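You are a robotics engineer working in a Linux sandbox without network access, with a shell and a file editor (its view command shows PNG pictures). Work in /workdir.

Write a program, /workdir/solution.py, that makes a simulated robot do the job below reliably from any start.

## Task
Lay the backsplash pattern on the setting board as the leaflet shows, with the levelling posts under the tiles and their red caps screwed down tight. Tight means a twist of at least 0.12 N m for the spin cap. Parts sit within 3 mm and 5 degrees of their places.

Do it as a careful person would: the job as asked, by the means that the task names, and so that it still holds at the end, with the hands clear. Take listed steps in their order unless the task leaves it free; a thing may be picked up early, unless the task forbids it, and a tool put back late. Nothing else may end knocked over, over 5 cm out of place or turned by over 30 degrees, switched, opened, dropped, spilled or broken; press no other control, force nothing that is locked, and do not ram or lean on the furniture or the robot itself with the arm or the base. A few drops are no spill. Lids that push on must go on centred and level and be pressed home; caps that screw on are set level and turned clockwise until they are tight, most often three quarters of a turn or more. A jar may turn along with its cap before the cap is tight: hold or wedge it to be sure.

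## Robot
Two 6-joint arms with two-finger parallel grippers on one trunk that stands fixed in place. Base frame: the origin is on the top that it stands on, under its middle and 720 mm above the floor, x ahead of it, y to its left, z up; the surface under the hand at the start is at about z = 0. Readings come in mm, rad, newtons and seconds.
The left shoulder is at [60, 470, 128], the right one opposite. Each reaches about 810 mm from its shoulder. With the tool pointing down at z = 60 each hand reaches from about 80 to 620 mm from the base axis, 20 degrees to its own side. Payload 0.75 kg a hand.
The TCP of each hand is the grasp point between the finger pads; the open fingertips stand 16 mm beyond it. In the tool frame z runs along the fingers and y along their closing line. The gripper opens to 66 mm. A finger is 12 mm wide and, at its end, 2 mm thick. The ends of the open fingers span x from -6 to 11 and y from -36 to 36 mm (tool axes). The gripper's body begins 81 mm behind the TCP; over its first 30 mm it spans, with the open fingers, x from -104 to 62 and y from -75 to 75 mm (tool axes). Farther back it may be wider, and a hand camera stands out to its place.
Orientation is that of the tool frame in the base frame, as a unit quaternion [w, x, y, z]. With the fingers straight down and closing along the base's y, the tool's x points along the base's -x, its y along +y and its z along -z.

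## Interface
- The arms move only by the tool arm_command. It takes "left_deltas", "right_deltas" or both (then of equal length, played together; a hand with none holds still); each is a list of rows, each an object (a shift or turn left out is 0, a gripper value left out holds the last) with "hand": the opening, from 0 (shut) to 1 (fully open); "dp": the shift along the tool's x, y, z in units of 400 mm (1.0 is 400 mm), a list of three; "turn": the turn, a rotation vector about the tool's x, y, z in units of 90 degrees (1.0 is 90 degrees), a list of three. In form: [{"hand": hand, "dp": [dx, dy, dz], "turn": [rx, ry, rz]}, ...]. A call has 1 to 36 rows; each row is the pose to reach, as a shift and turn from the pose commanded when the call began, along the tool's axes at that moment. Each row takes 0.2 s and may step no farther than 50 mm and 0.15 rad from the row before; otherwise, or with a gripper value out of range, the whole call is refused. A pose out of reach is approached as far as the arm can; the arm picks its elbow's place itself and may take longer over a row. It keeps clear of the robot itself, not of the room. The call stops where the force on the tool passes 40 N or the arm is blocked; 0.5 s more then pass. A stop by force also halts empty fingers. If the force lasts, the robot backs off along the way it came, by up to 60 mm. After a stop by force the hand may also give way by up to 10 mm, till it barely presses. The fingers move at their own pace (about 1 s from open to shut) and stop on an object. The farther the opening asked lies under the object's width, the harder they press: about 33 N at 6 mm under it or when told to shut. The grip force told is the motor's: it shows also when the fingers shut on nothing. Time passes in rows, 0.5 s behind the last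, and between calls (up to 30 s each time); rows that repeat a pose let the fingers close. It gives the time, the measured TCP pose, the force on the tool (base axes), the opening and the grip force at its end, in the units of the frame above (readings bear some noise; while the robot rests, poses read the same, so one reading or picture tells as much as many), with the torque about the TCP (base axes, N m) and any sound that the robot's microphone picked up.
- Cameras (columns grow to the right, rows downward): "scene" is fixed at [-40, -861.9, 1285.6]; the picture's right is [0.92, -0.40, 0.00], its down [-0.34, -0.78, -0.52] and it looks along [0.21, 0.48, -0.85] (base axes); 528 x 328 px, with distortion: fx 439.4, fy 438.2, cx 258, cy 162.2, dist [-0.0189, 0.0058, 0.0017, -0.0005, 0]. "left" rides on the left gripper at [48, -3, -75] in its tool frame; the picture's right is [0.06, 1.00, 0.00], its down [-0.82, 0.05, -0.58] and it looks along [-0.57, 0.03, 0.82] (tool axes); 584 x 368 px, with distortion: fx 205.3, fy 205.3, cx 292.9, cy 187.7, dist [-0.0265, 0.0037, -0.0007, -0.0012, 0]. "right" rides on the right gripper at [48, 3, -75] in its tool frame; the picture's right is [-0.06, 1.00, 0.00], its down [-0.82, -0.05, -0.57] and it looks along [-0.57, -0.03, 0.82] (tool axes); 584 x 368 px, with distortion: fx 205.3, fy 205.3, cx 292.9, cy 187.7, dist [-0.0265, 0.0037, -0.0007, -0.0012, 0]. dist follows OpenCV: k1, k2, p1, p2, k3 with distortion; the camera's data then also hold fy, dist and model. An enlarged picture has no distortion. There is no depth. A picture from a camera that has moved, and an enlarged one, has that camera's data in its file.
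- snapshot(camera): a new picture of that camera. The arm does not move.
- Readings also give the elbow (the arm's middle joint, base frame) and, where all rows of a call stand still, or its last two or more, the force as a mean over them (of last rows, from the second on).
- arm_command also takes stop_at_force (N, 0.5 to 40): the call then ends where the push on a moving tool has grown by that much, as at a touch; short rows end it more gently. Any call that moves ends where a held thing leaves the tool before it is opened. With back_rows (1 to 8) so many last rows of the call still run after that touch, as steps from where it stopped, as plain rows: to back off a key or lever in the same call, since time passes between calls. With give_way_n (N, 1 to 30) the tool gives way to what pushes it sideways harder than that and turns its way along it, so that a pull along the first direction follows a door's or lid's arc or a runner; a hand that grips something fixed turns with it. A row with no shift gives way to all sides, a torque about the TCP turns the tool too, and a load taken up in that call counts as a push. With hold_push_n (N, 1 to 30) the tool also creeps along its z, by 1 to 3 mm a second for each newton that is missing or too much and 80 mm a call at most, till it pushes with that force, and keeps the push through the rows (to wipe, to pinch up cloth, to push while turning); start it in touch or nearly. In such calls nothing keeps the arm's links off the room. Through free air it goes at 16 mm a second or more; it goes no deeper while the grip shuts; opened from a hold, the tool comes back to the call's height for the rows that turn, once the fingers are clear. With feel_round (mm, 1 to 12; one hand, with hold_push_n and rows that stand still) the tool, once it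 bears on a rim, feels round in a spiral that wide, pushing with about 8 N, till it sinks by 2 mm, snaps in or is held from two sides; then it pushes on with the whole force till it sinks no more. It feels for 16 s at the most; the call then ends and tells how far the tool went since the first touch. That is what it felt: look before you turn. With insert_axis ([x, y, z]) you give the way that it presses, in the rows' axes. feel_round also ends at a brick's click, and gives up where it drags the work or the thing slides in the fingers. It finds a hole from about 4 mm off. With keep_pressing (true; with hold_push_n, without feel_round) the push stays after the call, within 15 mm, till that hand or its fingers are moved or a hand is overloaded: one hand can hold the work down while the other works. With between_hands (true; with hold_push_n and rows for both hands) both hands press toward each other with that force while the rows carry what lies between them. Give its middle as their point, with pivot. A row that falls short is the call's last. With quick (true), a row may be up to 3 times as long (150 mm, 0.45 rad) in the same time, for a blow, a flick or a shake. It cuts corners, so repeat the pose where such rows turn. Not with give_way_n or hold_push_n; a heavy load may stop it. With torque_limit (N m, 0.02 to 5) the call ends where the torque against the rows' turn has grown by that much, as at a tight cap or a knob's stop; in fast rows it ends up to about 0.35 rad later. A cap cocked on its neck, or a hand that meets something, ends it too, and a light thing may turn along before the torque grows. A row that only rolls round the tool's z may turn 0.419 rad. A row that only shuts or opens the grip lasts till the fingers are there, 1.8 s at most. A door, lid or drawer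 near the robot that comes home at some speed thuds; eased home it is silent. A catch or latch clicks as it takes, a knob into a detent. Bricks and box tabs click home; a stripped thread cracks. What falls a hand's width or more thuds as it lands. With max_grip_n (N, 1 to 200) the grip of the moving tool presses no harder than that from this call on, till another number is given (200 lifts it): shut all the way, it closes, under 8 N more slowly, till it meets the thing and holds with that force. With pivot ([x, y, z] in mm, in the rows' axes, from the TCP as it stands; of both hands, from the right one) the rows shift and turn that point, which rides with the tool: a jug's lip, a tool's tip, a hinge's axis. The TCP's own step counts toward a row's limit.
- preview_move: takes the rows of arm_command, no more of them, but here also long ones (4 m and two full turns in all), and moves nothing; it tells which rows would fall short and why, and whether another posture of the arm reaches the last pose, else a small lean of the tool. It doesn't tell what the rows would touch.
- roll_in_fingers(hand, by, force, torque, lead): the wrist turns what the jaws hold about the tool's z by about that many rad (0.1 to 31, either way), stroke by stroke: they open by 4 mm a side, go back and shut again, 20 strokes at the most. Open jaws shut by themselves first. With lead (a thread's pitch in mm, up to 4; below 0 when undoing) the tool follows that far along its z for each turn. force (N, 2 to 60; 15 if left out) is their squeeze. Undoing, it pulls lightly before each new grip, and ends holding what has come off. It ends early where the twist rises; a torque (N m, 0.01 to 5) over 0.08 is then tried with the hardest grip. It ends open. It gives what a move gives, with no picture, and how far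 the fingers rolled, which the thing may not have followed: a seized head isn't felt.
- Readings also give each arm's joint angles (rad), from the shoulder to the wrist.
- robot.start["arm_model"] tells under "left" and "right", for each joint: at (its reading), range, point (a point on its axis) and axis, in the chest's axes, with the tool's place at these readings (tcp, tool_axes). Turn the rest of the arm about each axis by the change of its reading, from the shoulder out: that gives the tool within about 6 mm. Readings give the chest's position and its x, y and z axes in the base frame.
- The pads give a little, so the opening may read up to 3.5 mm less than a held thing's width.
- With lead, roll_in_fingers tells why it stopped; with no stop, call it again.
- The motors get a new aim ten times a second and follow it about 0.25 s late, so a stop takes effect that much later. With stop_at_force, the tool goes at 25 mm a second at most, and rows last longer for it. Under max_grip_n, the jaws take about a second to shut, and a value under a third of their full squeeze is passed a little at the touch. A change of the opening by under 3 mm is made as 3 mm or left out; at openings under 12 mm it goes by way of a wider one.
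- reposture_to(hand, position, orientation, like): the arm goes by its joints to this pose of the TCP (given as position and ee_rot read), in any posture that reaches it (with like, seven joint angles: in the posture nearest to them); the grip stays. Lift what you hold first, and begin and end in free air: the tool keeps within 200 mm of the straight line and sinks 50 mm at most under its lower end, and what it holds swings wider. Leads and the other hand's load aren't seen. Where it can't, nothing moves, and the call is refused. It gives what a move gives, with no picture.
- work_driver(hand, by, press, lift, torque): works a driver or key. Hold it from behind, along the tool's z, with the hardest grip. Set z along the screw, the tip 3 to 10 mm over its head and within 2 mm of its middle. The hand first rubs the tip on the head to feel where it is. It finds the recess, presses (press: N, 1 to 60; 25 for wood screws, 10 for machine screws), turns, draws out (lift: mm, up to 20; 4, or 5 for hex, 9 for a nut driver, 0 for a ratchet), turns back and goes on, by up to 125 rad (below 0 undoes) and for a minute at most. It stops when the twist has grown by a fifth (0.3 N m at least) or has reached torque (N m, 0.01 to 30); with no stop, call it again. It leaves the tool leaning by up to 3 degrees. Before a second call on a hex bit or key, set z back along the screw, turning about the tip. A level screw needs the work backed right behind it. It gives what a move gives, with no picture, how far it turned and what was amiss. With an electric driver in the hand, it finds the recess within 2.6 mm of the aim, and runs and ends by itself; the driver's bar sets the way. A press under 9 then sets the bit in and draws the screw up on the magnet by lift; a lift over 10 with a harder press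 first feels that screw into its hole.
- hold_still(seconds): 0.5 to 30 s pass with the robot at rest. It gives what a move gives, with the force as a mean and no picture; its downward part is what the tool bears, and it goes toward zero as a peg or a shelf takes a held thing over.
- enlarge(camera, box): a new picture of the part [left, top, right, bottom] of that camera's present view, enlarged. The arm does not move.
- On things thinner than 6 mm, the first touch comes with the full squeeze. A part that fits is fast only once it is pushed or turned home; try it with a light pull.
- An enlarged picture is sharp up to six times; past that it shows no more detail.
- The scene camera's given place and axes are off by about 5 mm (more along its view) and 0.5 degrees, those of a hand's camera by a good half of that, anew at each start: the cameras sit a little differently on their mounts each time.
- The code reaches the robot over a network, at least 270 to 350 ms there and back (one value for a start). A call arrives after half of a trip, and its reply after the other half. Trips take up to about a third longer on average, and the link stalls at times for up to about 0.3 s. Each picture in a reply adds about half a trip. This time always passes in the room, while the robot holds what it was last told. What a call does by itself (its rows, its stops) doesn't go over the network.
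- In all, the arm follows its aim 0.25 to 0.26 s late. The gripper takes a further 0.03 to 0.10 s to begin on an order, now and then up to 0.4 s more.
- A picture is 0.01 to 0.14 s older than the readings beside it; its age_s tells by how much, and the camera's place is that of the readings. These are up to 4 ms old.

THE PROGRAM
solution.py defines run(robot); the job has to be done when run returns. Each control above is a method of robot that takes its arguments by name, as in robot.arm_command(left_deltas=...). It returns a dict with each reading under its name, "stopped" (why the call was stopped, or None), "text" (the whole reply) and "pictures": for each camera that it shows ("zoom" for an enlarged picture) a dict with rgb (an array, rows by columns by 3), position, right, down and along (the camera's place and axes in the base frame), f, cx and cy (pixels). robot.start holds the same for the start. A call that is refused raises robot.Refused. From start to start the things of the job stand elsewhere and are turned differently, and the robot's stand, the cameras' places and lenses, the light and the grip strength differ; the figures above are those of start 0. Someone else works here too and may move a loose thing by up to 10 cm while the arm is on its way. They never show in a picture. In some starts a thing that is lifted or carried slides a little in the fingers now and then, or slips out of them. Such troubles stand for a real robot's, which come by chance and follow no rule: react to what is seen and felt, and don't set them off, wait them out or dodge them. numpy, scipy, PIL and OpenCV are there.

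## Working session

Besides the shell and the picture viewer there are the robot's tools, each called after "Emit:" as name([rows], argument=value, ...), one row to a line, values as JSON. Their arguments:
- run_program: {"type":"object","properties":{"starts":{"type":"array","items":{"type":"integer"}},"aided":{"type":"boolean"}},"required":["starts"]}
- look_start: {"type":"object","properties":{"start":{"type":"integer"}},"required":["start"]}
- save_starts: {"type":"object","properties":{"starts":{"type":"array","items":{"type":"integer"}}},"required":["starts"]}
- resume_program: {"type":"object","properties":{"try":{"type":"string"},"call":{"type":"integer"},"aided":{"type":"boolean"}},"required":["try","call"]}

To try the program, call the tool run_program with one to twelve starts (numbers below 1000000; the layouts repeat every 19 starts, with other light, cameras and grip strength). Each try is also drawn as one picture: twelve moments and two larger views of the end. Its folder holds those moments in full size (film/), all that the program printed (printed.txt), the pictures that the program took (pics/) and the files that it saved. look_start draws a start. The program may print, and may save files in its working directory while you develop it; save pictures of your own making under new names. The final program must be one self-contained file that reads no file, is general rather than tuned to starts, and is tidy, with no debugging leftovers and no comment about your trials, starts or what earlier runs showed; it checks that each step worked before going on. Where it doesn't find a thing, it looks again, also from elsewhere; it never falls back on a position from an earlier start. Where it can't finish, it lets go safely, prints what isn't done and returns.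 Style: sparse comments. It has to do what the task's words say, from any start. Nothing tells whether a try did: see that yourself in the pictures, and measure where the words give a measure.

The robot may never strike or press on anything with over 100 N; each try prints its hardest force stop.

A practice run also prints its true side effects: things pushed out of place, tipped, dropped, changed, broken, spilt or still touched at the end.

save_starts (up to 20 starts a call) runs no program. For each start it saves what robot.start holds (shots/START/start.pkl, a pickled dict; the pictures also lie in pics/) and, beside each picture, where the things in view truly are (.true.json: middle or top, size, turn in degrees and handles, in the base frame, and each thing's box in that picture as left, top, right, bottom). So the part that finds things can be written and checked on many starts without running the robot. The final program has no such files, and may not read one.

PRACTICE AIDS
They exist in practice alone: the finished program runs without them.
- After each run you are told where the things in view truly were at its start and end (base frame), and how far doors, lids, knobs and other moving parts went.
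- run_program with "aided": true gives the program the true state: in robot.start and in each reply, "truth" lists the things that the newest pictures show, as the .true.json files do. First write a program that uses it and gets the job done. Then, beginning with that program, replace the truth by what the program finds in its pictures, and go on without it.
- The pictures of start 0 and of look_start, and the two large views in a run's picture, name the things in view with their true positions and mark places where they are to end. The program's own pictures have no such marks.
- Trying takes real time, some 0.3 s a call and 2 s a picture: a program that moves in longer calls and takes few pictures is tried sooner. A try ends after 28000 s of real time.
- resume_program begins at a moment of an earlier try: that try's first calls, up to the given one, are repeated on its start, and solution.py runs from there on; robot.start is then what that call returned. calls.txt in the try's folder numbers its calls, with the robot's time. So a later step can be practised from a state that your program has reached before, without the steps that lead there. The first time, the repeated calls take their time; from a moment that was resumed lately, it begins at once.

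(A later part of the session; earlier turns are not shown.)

```bash
cd /workdir && ls -la . src dev runs | head -120 && wc -l src/*.py
```

```text
.:
total 120
drwxr-xr-x  8 agent agent  4096 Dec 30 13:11 .
drwxr-xr-x 22 root  root   4096 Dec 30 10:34 ..
drwxr-xr-x  6 agent agent  4096 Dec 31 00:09 dev
drwxr-xr-x  2 agent agent  4096 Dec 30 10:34 pics
drwxr-xr-x 47 agent agent  4096 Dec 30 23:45 runs
drwxr-xr-x 21 agent agent  4096 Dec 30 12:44 shots
-rw-r--r--  1 agent agent 89060 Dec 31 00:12 solution.py
drwxr-xr-x  2 agent agent  4096 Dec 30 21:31 src
drwxr-xr-x  3 agent agent  4096 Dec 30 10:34 start0

dev:
total 280
drwxr-xr-x 6 agent agent  4096 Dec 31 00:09 .
drwxr-xr-x 8 agent agent  4096 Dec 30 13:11 ..
-rw-r--r-- 1 agent agent   904 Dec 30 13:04 ana1.py
-rw-r--r-- 1 agent agent  2022 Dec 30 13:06 ana2.py
-rw-r--r-- 1 agent agent  1584 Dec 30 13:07 ana3.py
-rw-r--r-- 1 agent agent  1685 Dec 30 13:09 ana4.py
-rw-r--r-- 1 agent agent  1482 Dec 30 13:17 ana5.py
-rw-r--r-- 1 agent agent   630 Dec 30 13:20 ana6.py
-rw-r--r-- 1 agent agent  1331 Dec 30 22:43 b_hand.py
-rw-r--r-- 1 agent agent  1153 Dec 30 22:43 b_search.py
-rw-r--r-- 1 agent agent  1525 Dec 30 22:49 b_survey.py
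-rw-r--r-- 1 agent agent  1872 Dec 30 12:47 base.py
-rw-r--r-- 1 agent agent  1340 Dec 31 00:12 bench.py
-rw-r--r-- 1 agent agent 11797 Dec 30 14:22 calib007.pkl
-rw-r--r-- 1 agent agent   994 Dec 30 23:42 caps.py
-rw-r--r-- 1 agent agent   736 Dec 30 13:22 draw.py
-rw-r--r-- 1 agent agent  2513 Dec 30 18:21 e1.py
-rw-r--r-- 1 agent agent   945 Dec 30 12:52 ik0.py
-rw-r--r-- 1 agent agent   501 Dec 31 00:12 j1.py
-rw-r--r-- 1 agent agent  1351 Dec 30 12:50 kin0.py
-rw-r--r-- 1 agent agent 84917 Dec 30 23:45 last_full.py
-rw-r--r-- 1 agent agent  3794 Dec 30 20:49 lib.py
-rw-r--r-- 1 agent agent  1575 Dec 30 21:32 lint.py
-rwxr-xr-x 1 agent agent   179 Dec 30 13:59 mk.sh
-rw-r--r-- 1 agent agent   709 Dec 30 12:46 mont.py
-rw-r--r-- 1 agent agent  1784 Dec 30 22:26 odd.py
-rw-r--r-- 1 agent agent  1378 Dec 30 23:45 p10.py
-rw-r--r-- 1 agent agent  1073 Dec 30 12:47 p2.py
-rw-r--r-- 1 agent agent  1669 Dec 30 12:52 p3.py
-rw-r--r-- 1 agent agent  1495 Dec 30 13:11 p4.py
-rw-r--r-- 1 agent agent   499 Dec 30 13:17 p5.py
-rw-r--r-- 1 agent agent  3570 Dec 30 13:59 p6.py
-rw-r--r-- 1 agent agent  1020 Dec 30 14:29 p7.py
-rw-r--r-- 1 agent agent   675 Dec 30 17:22 p8.py
-rw-r--r-- 1 agent agent   956 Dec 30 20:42 p9.py
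-rw-r--r-- 1 agent agent  1793 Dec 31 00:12 rec.py
-rw-r--r-- 1 agent agent   564 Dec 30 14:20 recal.py
-rw-r--r-- 1 agent agent   839 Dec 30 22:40 show_hand.py
-rw-r--r-- 1 agent agent   996 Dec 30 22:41 show_note.py
drwxr-xr-x 2 agent agent  4096 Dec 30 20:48 src_v1
drwxr-xr-x 2 agent agent  4096 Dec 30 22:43 src_v2
drwxr-xr-x 2 agent agent  4096 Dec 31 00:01 src_v3
-rw-r--r-- 1 agent agent   678 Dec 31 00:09 trace.py
-rw-r--r-- 1 agent agent  5511 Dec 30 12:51 vis0.py
drwxr-xr-x 2 agent agent  4096 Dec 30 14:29 worlds

runs:
total 188
drwxr-xr-x 47 agent agent 4096 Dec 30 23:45 .
drwxr-xr-x  8 agent agent 4096 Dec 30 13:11 ..
drwxr-xr-x  4 agent agent 4096 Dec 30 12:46 002_start0
drwxr-xr-x  4 agent agent 4096 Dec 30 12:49 003_start0
drwxr-xr-x  4 agent agent 4096 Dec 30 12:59 004_start11
drwxr-xr-x  4 agent agent 4096 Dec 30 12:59 004_start16
drwxr-xr-x  4 agent agent 4096 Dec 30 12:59 004_start6
drwxr-xr-x  4 agent agent 4096 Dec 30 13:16 005_start6
drwxr-xr-x  4 agent agent 4096 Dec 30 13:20 006_start6
drwxr-xr-x  4 agent agent 4096 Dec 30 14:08 007_start0
drwxr-xr-x  4 agent agent 4096 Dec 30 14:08 007_start1
drwxr-xr-x  4 agent agent 4096 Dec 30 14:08 007_start11
drwxr-xr-x  4 agent agent 4096 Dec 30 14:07 007_start13
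drwxr-xr-x  4 agent agent 4096 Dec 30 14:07 007_start14
drwxr-xr-x  4 agent agent 4096 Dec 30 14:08 007_start18
drwxr-xr-x  4 agent agent 4096 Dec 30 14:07 007_start2
drwxr-xr-x  4 agent agent 4096 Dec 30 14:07 007_start3
drwxr-xr-x  4 agent agent 4096 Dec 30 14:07 007_start4
drwxr-xr-x  4 agent agent 4096 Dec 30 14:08 007_start5
drwxr-xr-x  4 agent agent 4096 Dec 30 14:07 007_start7
drwxr-xr-x  4 agent agent 4096 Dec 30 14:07 007_start9
drwxr-xr-x  4 agent agent 4096 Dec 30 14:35 008_start6
drwxr-xr-x  4 agent agent 4096 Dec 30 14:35 008_start8
drwxr-xr-x  4 agent agent 4096 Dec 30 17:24 009_start3
drwxr-xr-x  4 agent agent 4096 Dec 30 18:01 010_start1
drwxr-xr-x  4 agent agent 4096 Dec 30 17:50 010_start11
drwxr-xr-x  4 agent agent 4096 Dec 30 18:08 010_start14
drwxr-xr-x  4 agent agent 4096 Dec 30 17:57 010_start3
drwxr-xr-x  4 agent agent 4096 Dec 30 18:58 011_start14
drwxr-xr-x  4 agent agent 4096 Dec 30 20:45 012_start0
drwxr-xr-x  4 agent agent 4096 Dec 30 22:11 013_start0
drwxr-xr-x  4 agent agent 4096 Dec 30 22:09 013_start1
drwxr-xr-x  4 agent agent 4096 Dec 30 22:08 013_start14
drwxr-xr-x  4 agent agent 4096 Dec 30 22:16 013_start3
drwxr-xr-x  4 agent agent 4096 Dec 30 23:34 014_start10
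drwxr-xr-x  4 agent agent 4096 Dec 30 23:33 014_start11
drwxr-xr-x  4 agent agent 4096 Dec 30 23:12 014_start12
drwxr-xr-x  4 agent agent 4096 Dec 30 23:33 014_start13
drwxr-xr-x  4 agent agent 4096 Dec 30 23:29 014_start15
drwxr-xr-x  4 agent agent 4096 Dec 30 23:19 014_start2
drwxr-xr-x  4 agent agent 4096 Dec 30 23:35 014_start4
drwxr-xr-x  4 agent agent 4096 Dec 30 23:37 014_start5
drwxr-xr-x  4 agent agent 4096 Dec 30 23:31 014_start6
drwxr-xr-x  4 agent agent 4096 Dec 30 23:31 014_start7
drwxr-xr-x  4 agent agent 4096 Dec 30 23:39 014_start8
drwxr-xr-x  4 agent agent 4096 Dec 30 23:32 014_start9
drwxr-xr-x  4 agent agent 4096 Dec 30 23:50 015_start0

src:
total 120
drwxr-xr-x 2 agent agent  4096 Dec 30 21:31 .
drwxr-xr-x 8 agent agent  4096 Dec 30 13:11 ..
-rw-r--r-- 1 agent agent  1608 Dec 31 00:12 10_geom.py
-rw-r--r-- 1 agent agent  9871 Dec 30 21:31 20_arm.py
-rw-r--r-- 1 agent agent  4714 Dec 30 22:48 30_shapes.py
-rw-r--r-- 1 agent agent  8635 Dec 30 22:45 40_view.py
-rw-r--r-- 1 agent agent  5029 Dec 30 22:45 45_board.py
   75 src/10_geom.py
  216 src/20_arm.py
   98 src/30_shapes.py
  167 src/40_view.py
   95 src/45_board.py
   56 src/50_calib.py
  111 src/55_parts.py
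  195 src/60_survey.py
  216 src/70_plan.py
   23 src/75_pattern.py
  510 src/80_job.py
 1762 total
```

```bash
cd /workdir && cat src/10_geom.py src/20_arm.py src/30_shapes.py
```

```text
import copy
from collections import Counter
from contextlib import suppress
from functools import lru_cache
from itertools import product

import cv2
import numpy as np
from scipy import ndimage
from scipy.optimize import least_squares
from scipy.spatial import ConvexHull
from scipy.spatial.transform import Rotation

UP = np.array([0.0, 0.0, 1.0])


# ---------------------------------------------------------------- poses

def rot(axis, angle):
    c, s = np.cos(angle), np.sin(angle)
    i, j = (axis + 1) % 3, (axis + 2) % 3
    R = np.eye(3)
    R[i, i] = R[j, j] = c
    R[j, i], R[i, j] = s, -s
    return R


def pose(R=None, p=(0, 0, 0)):
    T = np.eye(4)
    if R is not None:
        T[:3, :3] = R
    T[:3, 3] = p
    return T


def flat(x, y, z=0.0, yaw=0.0):
    return pose(rot(2, yaw), (x, y, z))


def inv(T):
    return pose(T[:3, :3].T, -T[:3, :3].T @ T[:3, 3])


def apply(T, X):
    return np.asarray(X, float) @ T[:3, :3].T + T[:3, 3]


def twist(v):
    return pose(Rotation.from_rotvec(v[3:]).as_matrix(), v[:3])


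def untwist(T):
    return np.r_[T[:3, 3], Rotation.from_matrix(T[:3, :3]).as_rotvec()]


def raised(T, dz):
    return flat(0, 0, dz) @ T


def yaw_of(T):
    return np.arctan2(T[1, 0], T[0, 0])


def tilt_of(T):
    return np.arccos(np.clip(T[2, 2], -1, 1))


def wrap(angle, period=2 * np.pi):
    return (angle + period / 2) % period - period / 2


def pointing_down(p, yaw=0.0, lean=0.0):
    """Tool pose; the camera looks along yaw and a positive lean takes the wrist backwards."""
    return pose(rot(2, yaw) @ rot(1, -lean) @ np.diag([-1.0, 1.0, -1.0]), p)


# ---------------------------------------------------------------- arms

SIDE = {'left': -1, 'right': 1}
UPPER_ARM, FOREARM, HAND = np.array([59.55, 0.0, 300.0]), 300.0, 199.8
OPEN = 66.0
FRICTION = np.array([2.8, 11.0, 5.5, 2.5, 3.0, 3.0]) * 1e-3
STICTION = np.array([4.5, 14.0, 8.0, 4.5, 4.5, 4.5]) * 1e-3
SAG = np.array([0.0, -8.0, 0.0, 0.0, 0.0, 0.0]) * 1e-3


def shoulder(name):
    return np.array([60.0, -470.0 * SIDE[name], 128.0])


def forward(name, q):
    s = SIDE[name]
    base = rot(2, s * q[0])
    fore = base @ rot(1, q[1] + q[2])
    R = fore @ rot(2, s * q[3]) @ rot(1, q[4]) @ rot(2, s * q[5])
    return pose(R, shoulder(name) + base @ rot(1, q[1]) @ UPPER_ARM + fore[:, 2] * FOREARM + R[:, 2] * HAND)


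def inverse(name, T, bend=0.2):
    """Joint angles for a tool pose, or None; bend is the least bend of the elbow."""
    s = SIDE[name]
    w = T[:3, 3] - T[:3, 2] * HAND - shoulder(name)
    upper, crank = np.linalg.norm(UPPER_ARM), np.arctan2(UPPER_ARM[0], UPPER_ARM[2])
    c = (w @ w - upper ** 2 - FOREARM ** 2) / (2 * upper * FOREARM)
    if not -0.9 < c < np.cos(bend):
        return None
    e = np.arccos(c)
    turn = np.arctan2(w[1], w[0])
    lift = np.arctan2(np.hypot(w[0], w[1]), w[2]) - np.arctan2(FOREARM * np.sin(e), upper + FOREARM * np.cos(e))
    M = (rot(2, turn) @ rot(1, lift + e)).T @ T[:3, :3]
    return np.array([s * turn, lift - crank, e + crank, s * np.arctan2(M[1, 2], M[0, 2]),
                     np.arccos(np.clip(M[2, 2], -1, 1)), s * np.arctan2(M[2, 1], -M[2, 0])])


class Trouble(Exception):
    """The job cannot go on."""


class Blocked(Trouble):
    """A move cannot be made as planned."""


class Slipped(Trouble):
    """The held part has left the fingers."""


class Arm:
    """One arm. Poses are true ones: the readings with the calibrated base and joint offsets applied."""

    def __init__(self, robot, name):
        self.robot, self.name = robot, name
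        self.base, self.offset = np.eye(4), np.zeros(6)
        self.lag, self.load = np.zeros(6), None
        self.read(robot.start)
        self.before = self.q
        self.told_mount = inv(forward(name, self.q)) @ camera_pose(robot.start['pictures'][name])
        self.mount = self.told_mount.copy()
        self.wide = View(robot.start['pictures'][name], self)

    def read(self, reply):
        """Takes in a reply; the tool's position is told more finely than the joint angles and refines them."""
        q = np.delete(reply[self.name + '_joint angles'], 2)
        here = forward(self.name, q)[:3, 3]
        J = np.stack([(forward(self.name, q + d)[:3, 3] - here) / 1e-4 for d in np.eye(6) * 1e-4], 1)
        self.q = q + J.T @ np.linalg.solve(J @ J.T + 100 ** 2 * np.eye(3), reply[self.name + '_position'] - here)
        self.opening = reply[self.name + '_opening']
        self.torque = abs(reply[self.name + '_wrist_torque'][2])
        self.reply = reply

    def tool_at(self, q):
        return self.base @ forward(self.name, q + self.offset)

    @property
    def tool(self):
        return self.tool_at(self.q)

    def joints(self, T, bend=0.3):
        q = inverse(self.name, inv(self.base) @ T, bend)
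        if q is None:
            return None
        q = q - self.offset
        within = abs(q[0]) < 2.6 and -1.5 < q[1] < 1.17 and abs(q[3]) < 1.6 and 0.35 < q[4] < 2.14 and abs(q[5]) < 2.98
        return q if within else None

    def command(self, aims, hand=None, **options):
        """Plays aims (joint angles of the motors) as rows from the present aim."""
        origin = inv(forward(self.name, self.q + self.lag + SAG))
        rows = []
        for q in aims:
            step = untwist(origin @ forward(self.name, q + SAG))
            rows.append({'dp': (step[:3] / 400).tolist(), 'turn': (step[3:] / (np.pi / 2)).tolist()})
            if hand is not None:
                rows[-1]['hand'] = float(np.clip(hand / OPEN, 0, 1))
        self.before = self.q
        try:
            self.read(self.robot.arm_command(**{self.name + '_deltas': rows}, **options))
        except self.robot.Refused as refusal:
            raise Blocked(str(refusal))
        stopped, short = self.reply['stopped'], 'out of reach' in self.reply['text']
        self.lag = -SAG if stopped else np.zeros(6) if short else aims[-1] - self.q
        if self.load and ('left the tool' in (stopped or '') or self.opening < max(self.load.shape.width - 6, 1.2)):
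            raise Slipped('a %s slipped from the %s hand' % (self.load.shape.name, self.name))
        return not (stopped or short)

    def follow(self, path, free=True, **options):
        """Follows joint angles, leading each joint by its friction in the way that it has to go."""
        before, lead, aims = self.q, self.lag, []
        for i, q in enumerate(path):
            ahead = path[min(i + 2, len(path) - 1)] - before
            lead = np.where(np.abs(ahead) > 1.1e-3, np.sign(ahead) * FRICTION, np.clip(lead, -FRICTION, FRICTION))
            aims.append(q + lead)
            before = q
        start = self.q
        done = self.command(aims, **options)
        if done and free:
            moved = (self.q - start) * np.sign(lead) > 2.5e-3
            self.lag = np.where(moved | (np.abs(self.q - start) > 0.03), lead, np.clip(self.lag, -FRICTION, FRICTION))
        return done

    def path(self, start, goal, speed):
        """Eased joint path that swings round the shoulder with the tool's radius and height blended evenly."""
        centre = shoulder(self.name)
        ends = [forward(self.name, q + self.offset)[:3, 3] - centre for q in (start, goal)]
        ends = np.array([(np.hypot(p[0], p[1]), np.arctan2(p[1], p[0]), p[2]) for p in ends])

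        def at(t):
            q = start + (goal - start) * t
            r, a, z = ends[0] + (ends[1] - ends[0]) * t
            T = pose(forward(self.name, q + self.offset)[:3, :3], centre + (r * np.cos(a), r * np.sin(a), z))
            exact = inverse(self.name, T, 0.15)
            return q if exact is None else q + wrap(exact - self.offset - q)

        marks = [forward(self.name, at(t)) for t in np.linspace(0, 1, 9)]
        steps = np.array([untwist(inv(a) @ b) for a, b in zip(marks, marks[1:])])
        size = 8 * max(np.linalg.norm(steps[:, :3], axis=1).max() / speed, np.linalg.norm(steps[:, 3:], axis=1).max() / 0.115)
        pace = np.r_[0.5, np.ones(max(int(np.ceil(size)) - 1, 0)), 0.5, 0.2, 0.05]
        return [at(t) for t in np.cumsum(pace) / pace.sum()]

    def move(self, T, speed=34.0, **options):
        goal = self.joints(T, 0.2)
        if goal is None:
            raise Blocked('a pose is out of reach')
        path = self.path(self.q, goal, speed)
        while path:
            count = len(path) if len(path) <= 26 else min(26, len(path) - 5)
            if not self.follow(path[:count], **options):
                return False
            path = path[count:]
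        return True

    def miss(self, T):
        tool = self.tool
        return np.r_[T[:3, 3] - tool[:3, 3], Rotation.from_matrix(T[:3, :3] @ tool[:3, :3].T).as_rotvec()]

    def nudge(self, change):
        """Moves some joints by a little and eases the pull on the others, so that they stay stuck."""
        way, change = np.sign(change), np.clip(change, -0.02, 0.02)
        stuck = np.where(way * self.lag > FRICTION, np.minimum(np.abs(self.lag) + 1.5e-3, 0.035), 0)
        lead = np.where(way == 0, 0.5 * self.lag, way * np.max([np.abs(change) + FRICTION, STICTION, stuck], axis=0))
        start = self.q
        done = self.command([self.q + lead] * 2)
        self.lag = np.where((self.q - start) * way > 1.4e-3, way * FRICTION, self.lag)
        return done

    def settle(self, T, across=0.5, height=0.8, tries=8):
        """Closes in on T: with the large joints as far as friction lets them, the rest with the wrist."""
        for turn in range(tries + 1):
            error = self.miss(T)
            J = np.stack([self.miss(self.tool_at(self.q + d)) / 1e-4 for d in np.eye(6) * 1e-4], 1)
            change = np.linalg.solve(J, error)
            if np.hypot(*error[:2]) < across and abs(error[2]) < height and np.abs(error[3:]).max() < 0.015:
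                return True
            coarse = np.where(np.abs(change) > 3e-3, change, 0) * (1, 1, 1, 0, 0, 0)
            if abs(error[2] - J[2] @ coarse) > 0.8 * height:
                coarse[2] += (error[2] - J[2] @ coarse) / J[2, 2]
            rest = error - J @ coarse
            fine = np.linalg.solve(J[[0, 1, 5], 3:], rest[[0, 1, 5]])
            fine = np.where(np.abs(fine) > (3e-3 * across, 3e-3 * across, 5e-3), fine, 0)
            if turn == tries or not self.nudge(np.r_[coarse[:3], fine]):
                break
        return False

    def roll(self, by, step, **options):
        """Turns the wrist alone, clockwise as seen from above."""
        shares = np.linspace(0, 1, max(int(np.ceil(abs(by) / step)), 1) + 1)[1:]
        return self.command([self.q + self.lag + np.eye(6)[5] * SIDE[self.name] * by * share for share in shares], **options)

    @property
    def wrist(self):
        return SIDE[self.name] * self.q[5]

    def grip(self, width):
        self.load = None
        self.command([self.q + self.lag], hand=width)

    def foresee(self, T):
        """A view without a picture of its own, for the geometry of the camera at a tool pose."""
        view = copy.copy(self.wide)
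        view.opening = OPEN
        view.locate(T)
        return view

    def look(self, box=None):
        if box is None:
            return View(self.robot.snapshot(camera=self.name)['pictures'][self.name], self)
        return View(self.robot.enlarge(camera=self.name, box=[int(round(b)) for b in box])['pictures']['zoom'], self)


def camera_pose(picture):
    u, _, vt = np.linalg.svd(np.c_[picture['right'], picture['down'], picture['along']])
    return pose(u @ vt, picture['position'])

# ---------------------------------------------------------------- shapes

class Solid:
    """A convex body with points strung along its edges."""

    def __init__(self, corners, gap=2.5, crease=0.55):
        self.corners = np.array(corners, float)
        hull = ConvexHull(self.corners)
        self.planes = np.unique(hull.equations.round(5), axis=0)
        points, ways, faces = [], [], []
        for i, simplex in enumerate(hull.simplices):
            for k, j in enumerate(hull.neighbors[i]):
                if j < i or hull.equations[i, :3] @ hull.equations[j, :3] > 0.9999:
                    continue
                a, b = self.corners[np.delete(simplex, k)]
                length = np.linalg.norm(b - a)
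                count = int(np.clip(round(length / gap), 1, 25))
                for t in (np.arange(count) + 0.5) / count:
                    points.append(a + (b - a) * t)
                    ways.append((b - a) / length)
                    faces.append(hull.equations[[i, j], :3])
        self.points, self.ways, self.faces = np.array(points), np.array(ways), np.array(faces)
        self.sharp = (self.faces[:, 0] * self.faces[:, 1]).sum(1) < np.cos(crease)

    def hides(self, eye, X, grow=0.0):
        """Whether the body lies between the eye and the points (all in its own frame)."""
        start = self.planes[:, :3] @ eye + self.planes[:, 3] - grow
        rate = (X - eye) @ self.planes[:, :3].T
        t = -start / np.where(np.abs(rate) < 1e-9, 1e-9, rate)
        enter = np.where(rate < 0, t, 0).max(1)
        leave = np.where(rate >= 0, t, 1).min(1)
        return enter < np.minimum(leave, 1)


def box(x, y, z0, z1):
    return [(a * x / 2, b * y / 2, z) for a in (-1, 1) for b in (-1, 1) for z in (z0, z1)]


def turned(profile, sides=32):
    angles = np.arange(sides) * 2 * np.pi / sides
    return [(r * np.cos(a), r * np.sin(a), z) for r, z in profile for a in angles]


class Shape:
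    """A part as convex solids. Its frame has z up from the middle of its foot; the fingers close along y."""

    def __init__(self, name, solids, size=(1, 1, 1), period=0.0, width=None):
        self.name, self.solids, self.size, self.period = name, solids, np.array(size, float), period
        self.width = width or self.size[1]

    def edges(self, eye):
        """Points, directions and outline flags of the edges seen from the eye."""
        found = []
        for solid in self.solids:
            front = np.einsum('nkc,nc->nk', solid.faces, eye - solid.points) > 0
            outline = front[:, 0] != front[:, 1]
            seen = outline | (front.all(1) & solid.sharp)
            for other in self.solids:
                if other is not solid:
                    seen &= ~other.hides(eye, solid.points, -0.15)
                    outline &= ~other.hides(eye, eye + (solid.points - eye) * 3)
            found.append((solid.points[seen], solid.ways[seen], outline[seen]))
        return [np.concatenate(column) for column in zip(*found)]

    def hides(self, eye, X, grow=0.0):
        return np.any([solid.hides(eye, X, grow) for solid in self.solids], axis=0)


def trim_corners():
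    corners = []
    for x, radius in ((62.6, 8.9), (63.7, 7.7)):
        arc = [(radius * np.cos(a), 11 + radius * np.sin(a)) for a in np.linspace(0, np.pi, 13)]
        corners += [(end * x, y, z) for end in (-1, 1) for y, z in arc + [(-radius, 0), (radius, 0)]]
    return corners


def glaze(x, y):
    return Solid(box(x, y, 4, 11) + box(x - 2, y - 2, 12, 12)[::2], 2.0, 1.0)


LONG = Shape('long tile', [glaze(101, 48)], (101, 48, 12), np.pi)
SQUARE = Shape('square tile', [glaze(48, 48)], (48, 48, 12), np.pi / 2)
TRIM = Shape('pencil trim', [Solid(trim_corners(), 1.2, 1.0)], (127.5, 18, 20), np.pi)
POST = Shape('levelling post', [Solid(box(24, 30, 0, 2.1), 1.2), Solid(box(16.3, 3.7, 2.1, 10.7) + box(8, 2.1, 13.7, 13.7)[::2], 1.2),
                                Solid(turned([(2, 13.7), (2, 35.3), (1.3, 36.2)], 24), 1.5, 1.0)], (24, 30, 36.2), np.pi, 3.7)
CAP = Shape('spin cap', [Solid(turned([(19, 0), (19, 2.7), (13.5, 10.9)], 64), 2.5, 1.2),
                         Solid(turned([(13.2, 10.9), (13.2, 30)], 40), 2.0), Solid(turned([(2.45, 30), (2.45, 30.1)], 16))], (38, 38, 30), 0.0, 26.4)


# Sections of a finger in the tool's frame: z, least and greatest x, thickness.
FINGER = np.array([(16, -3.2, 8.5, 2), (-20, -16, 18.5, 13), (-45, -26, 26, 21), (-62, -22, 24, 23)], float)


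def finger(side, opening, grow=0.0):
    """Corners of a finger's hull in the tool's frame."""
    return np.array([(x, side * (opening / 2 + y), z + grow) for z, x0, x1, thick in FINGER
                     for x in (x0 - grow, x1 + grow) for y in (-grow, thick + grow)])
```

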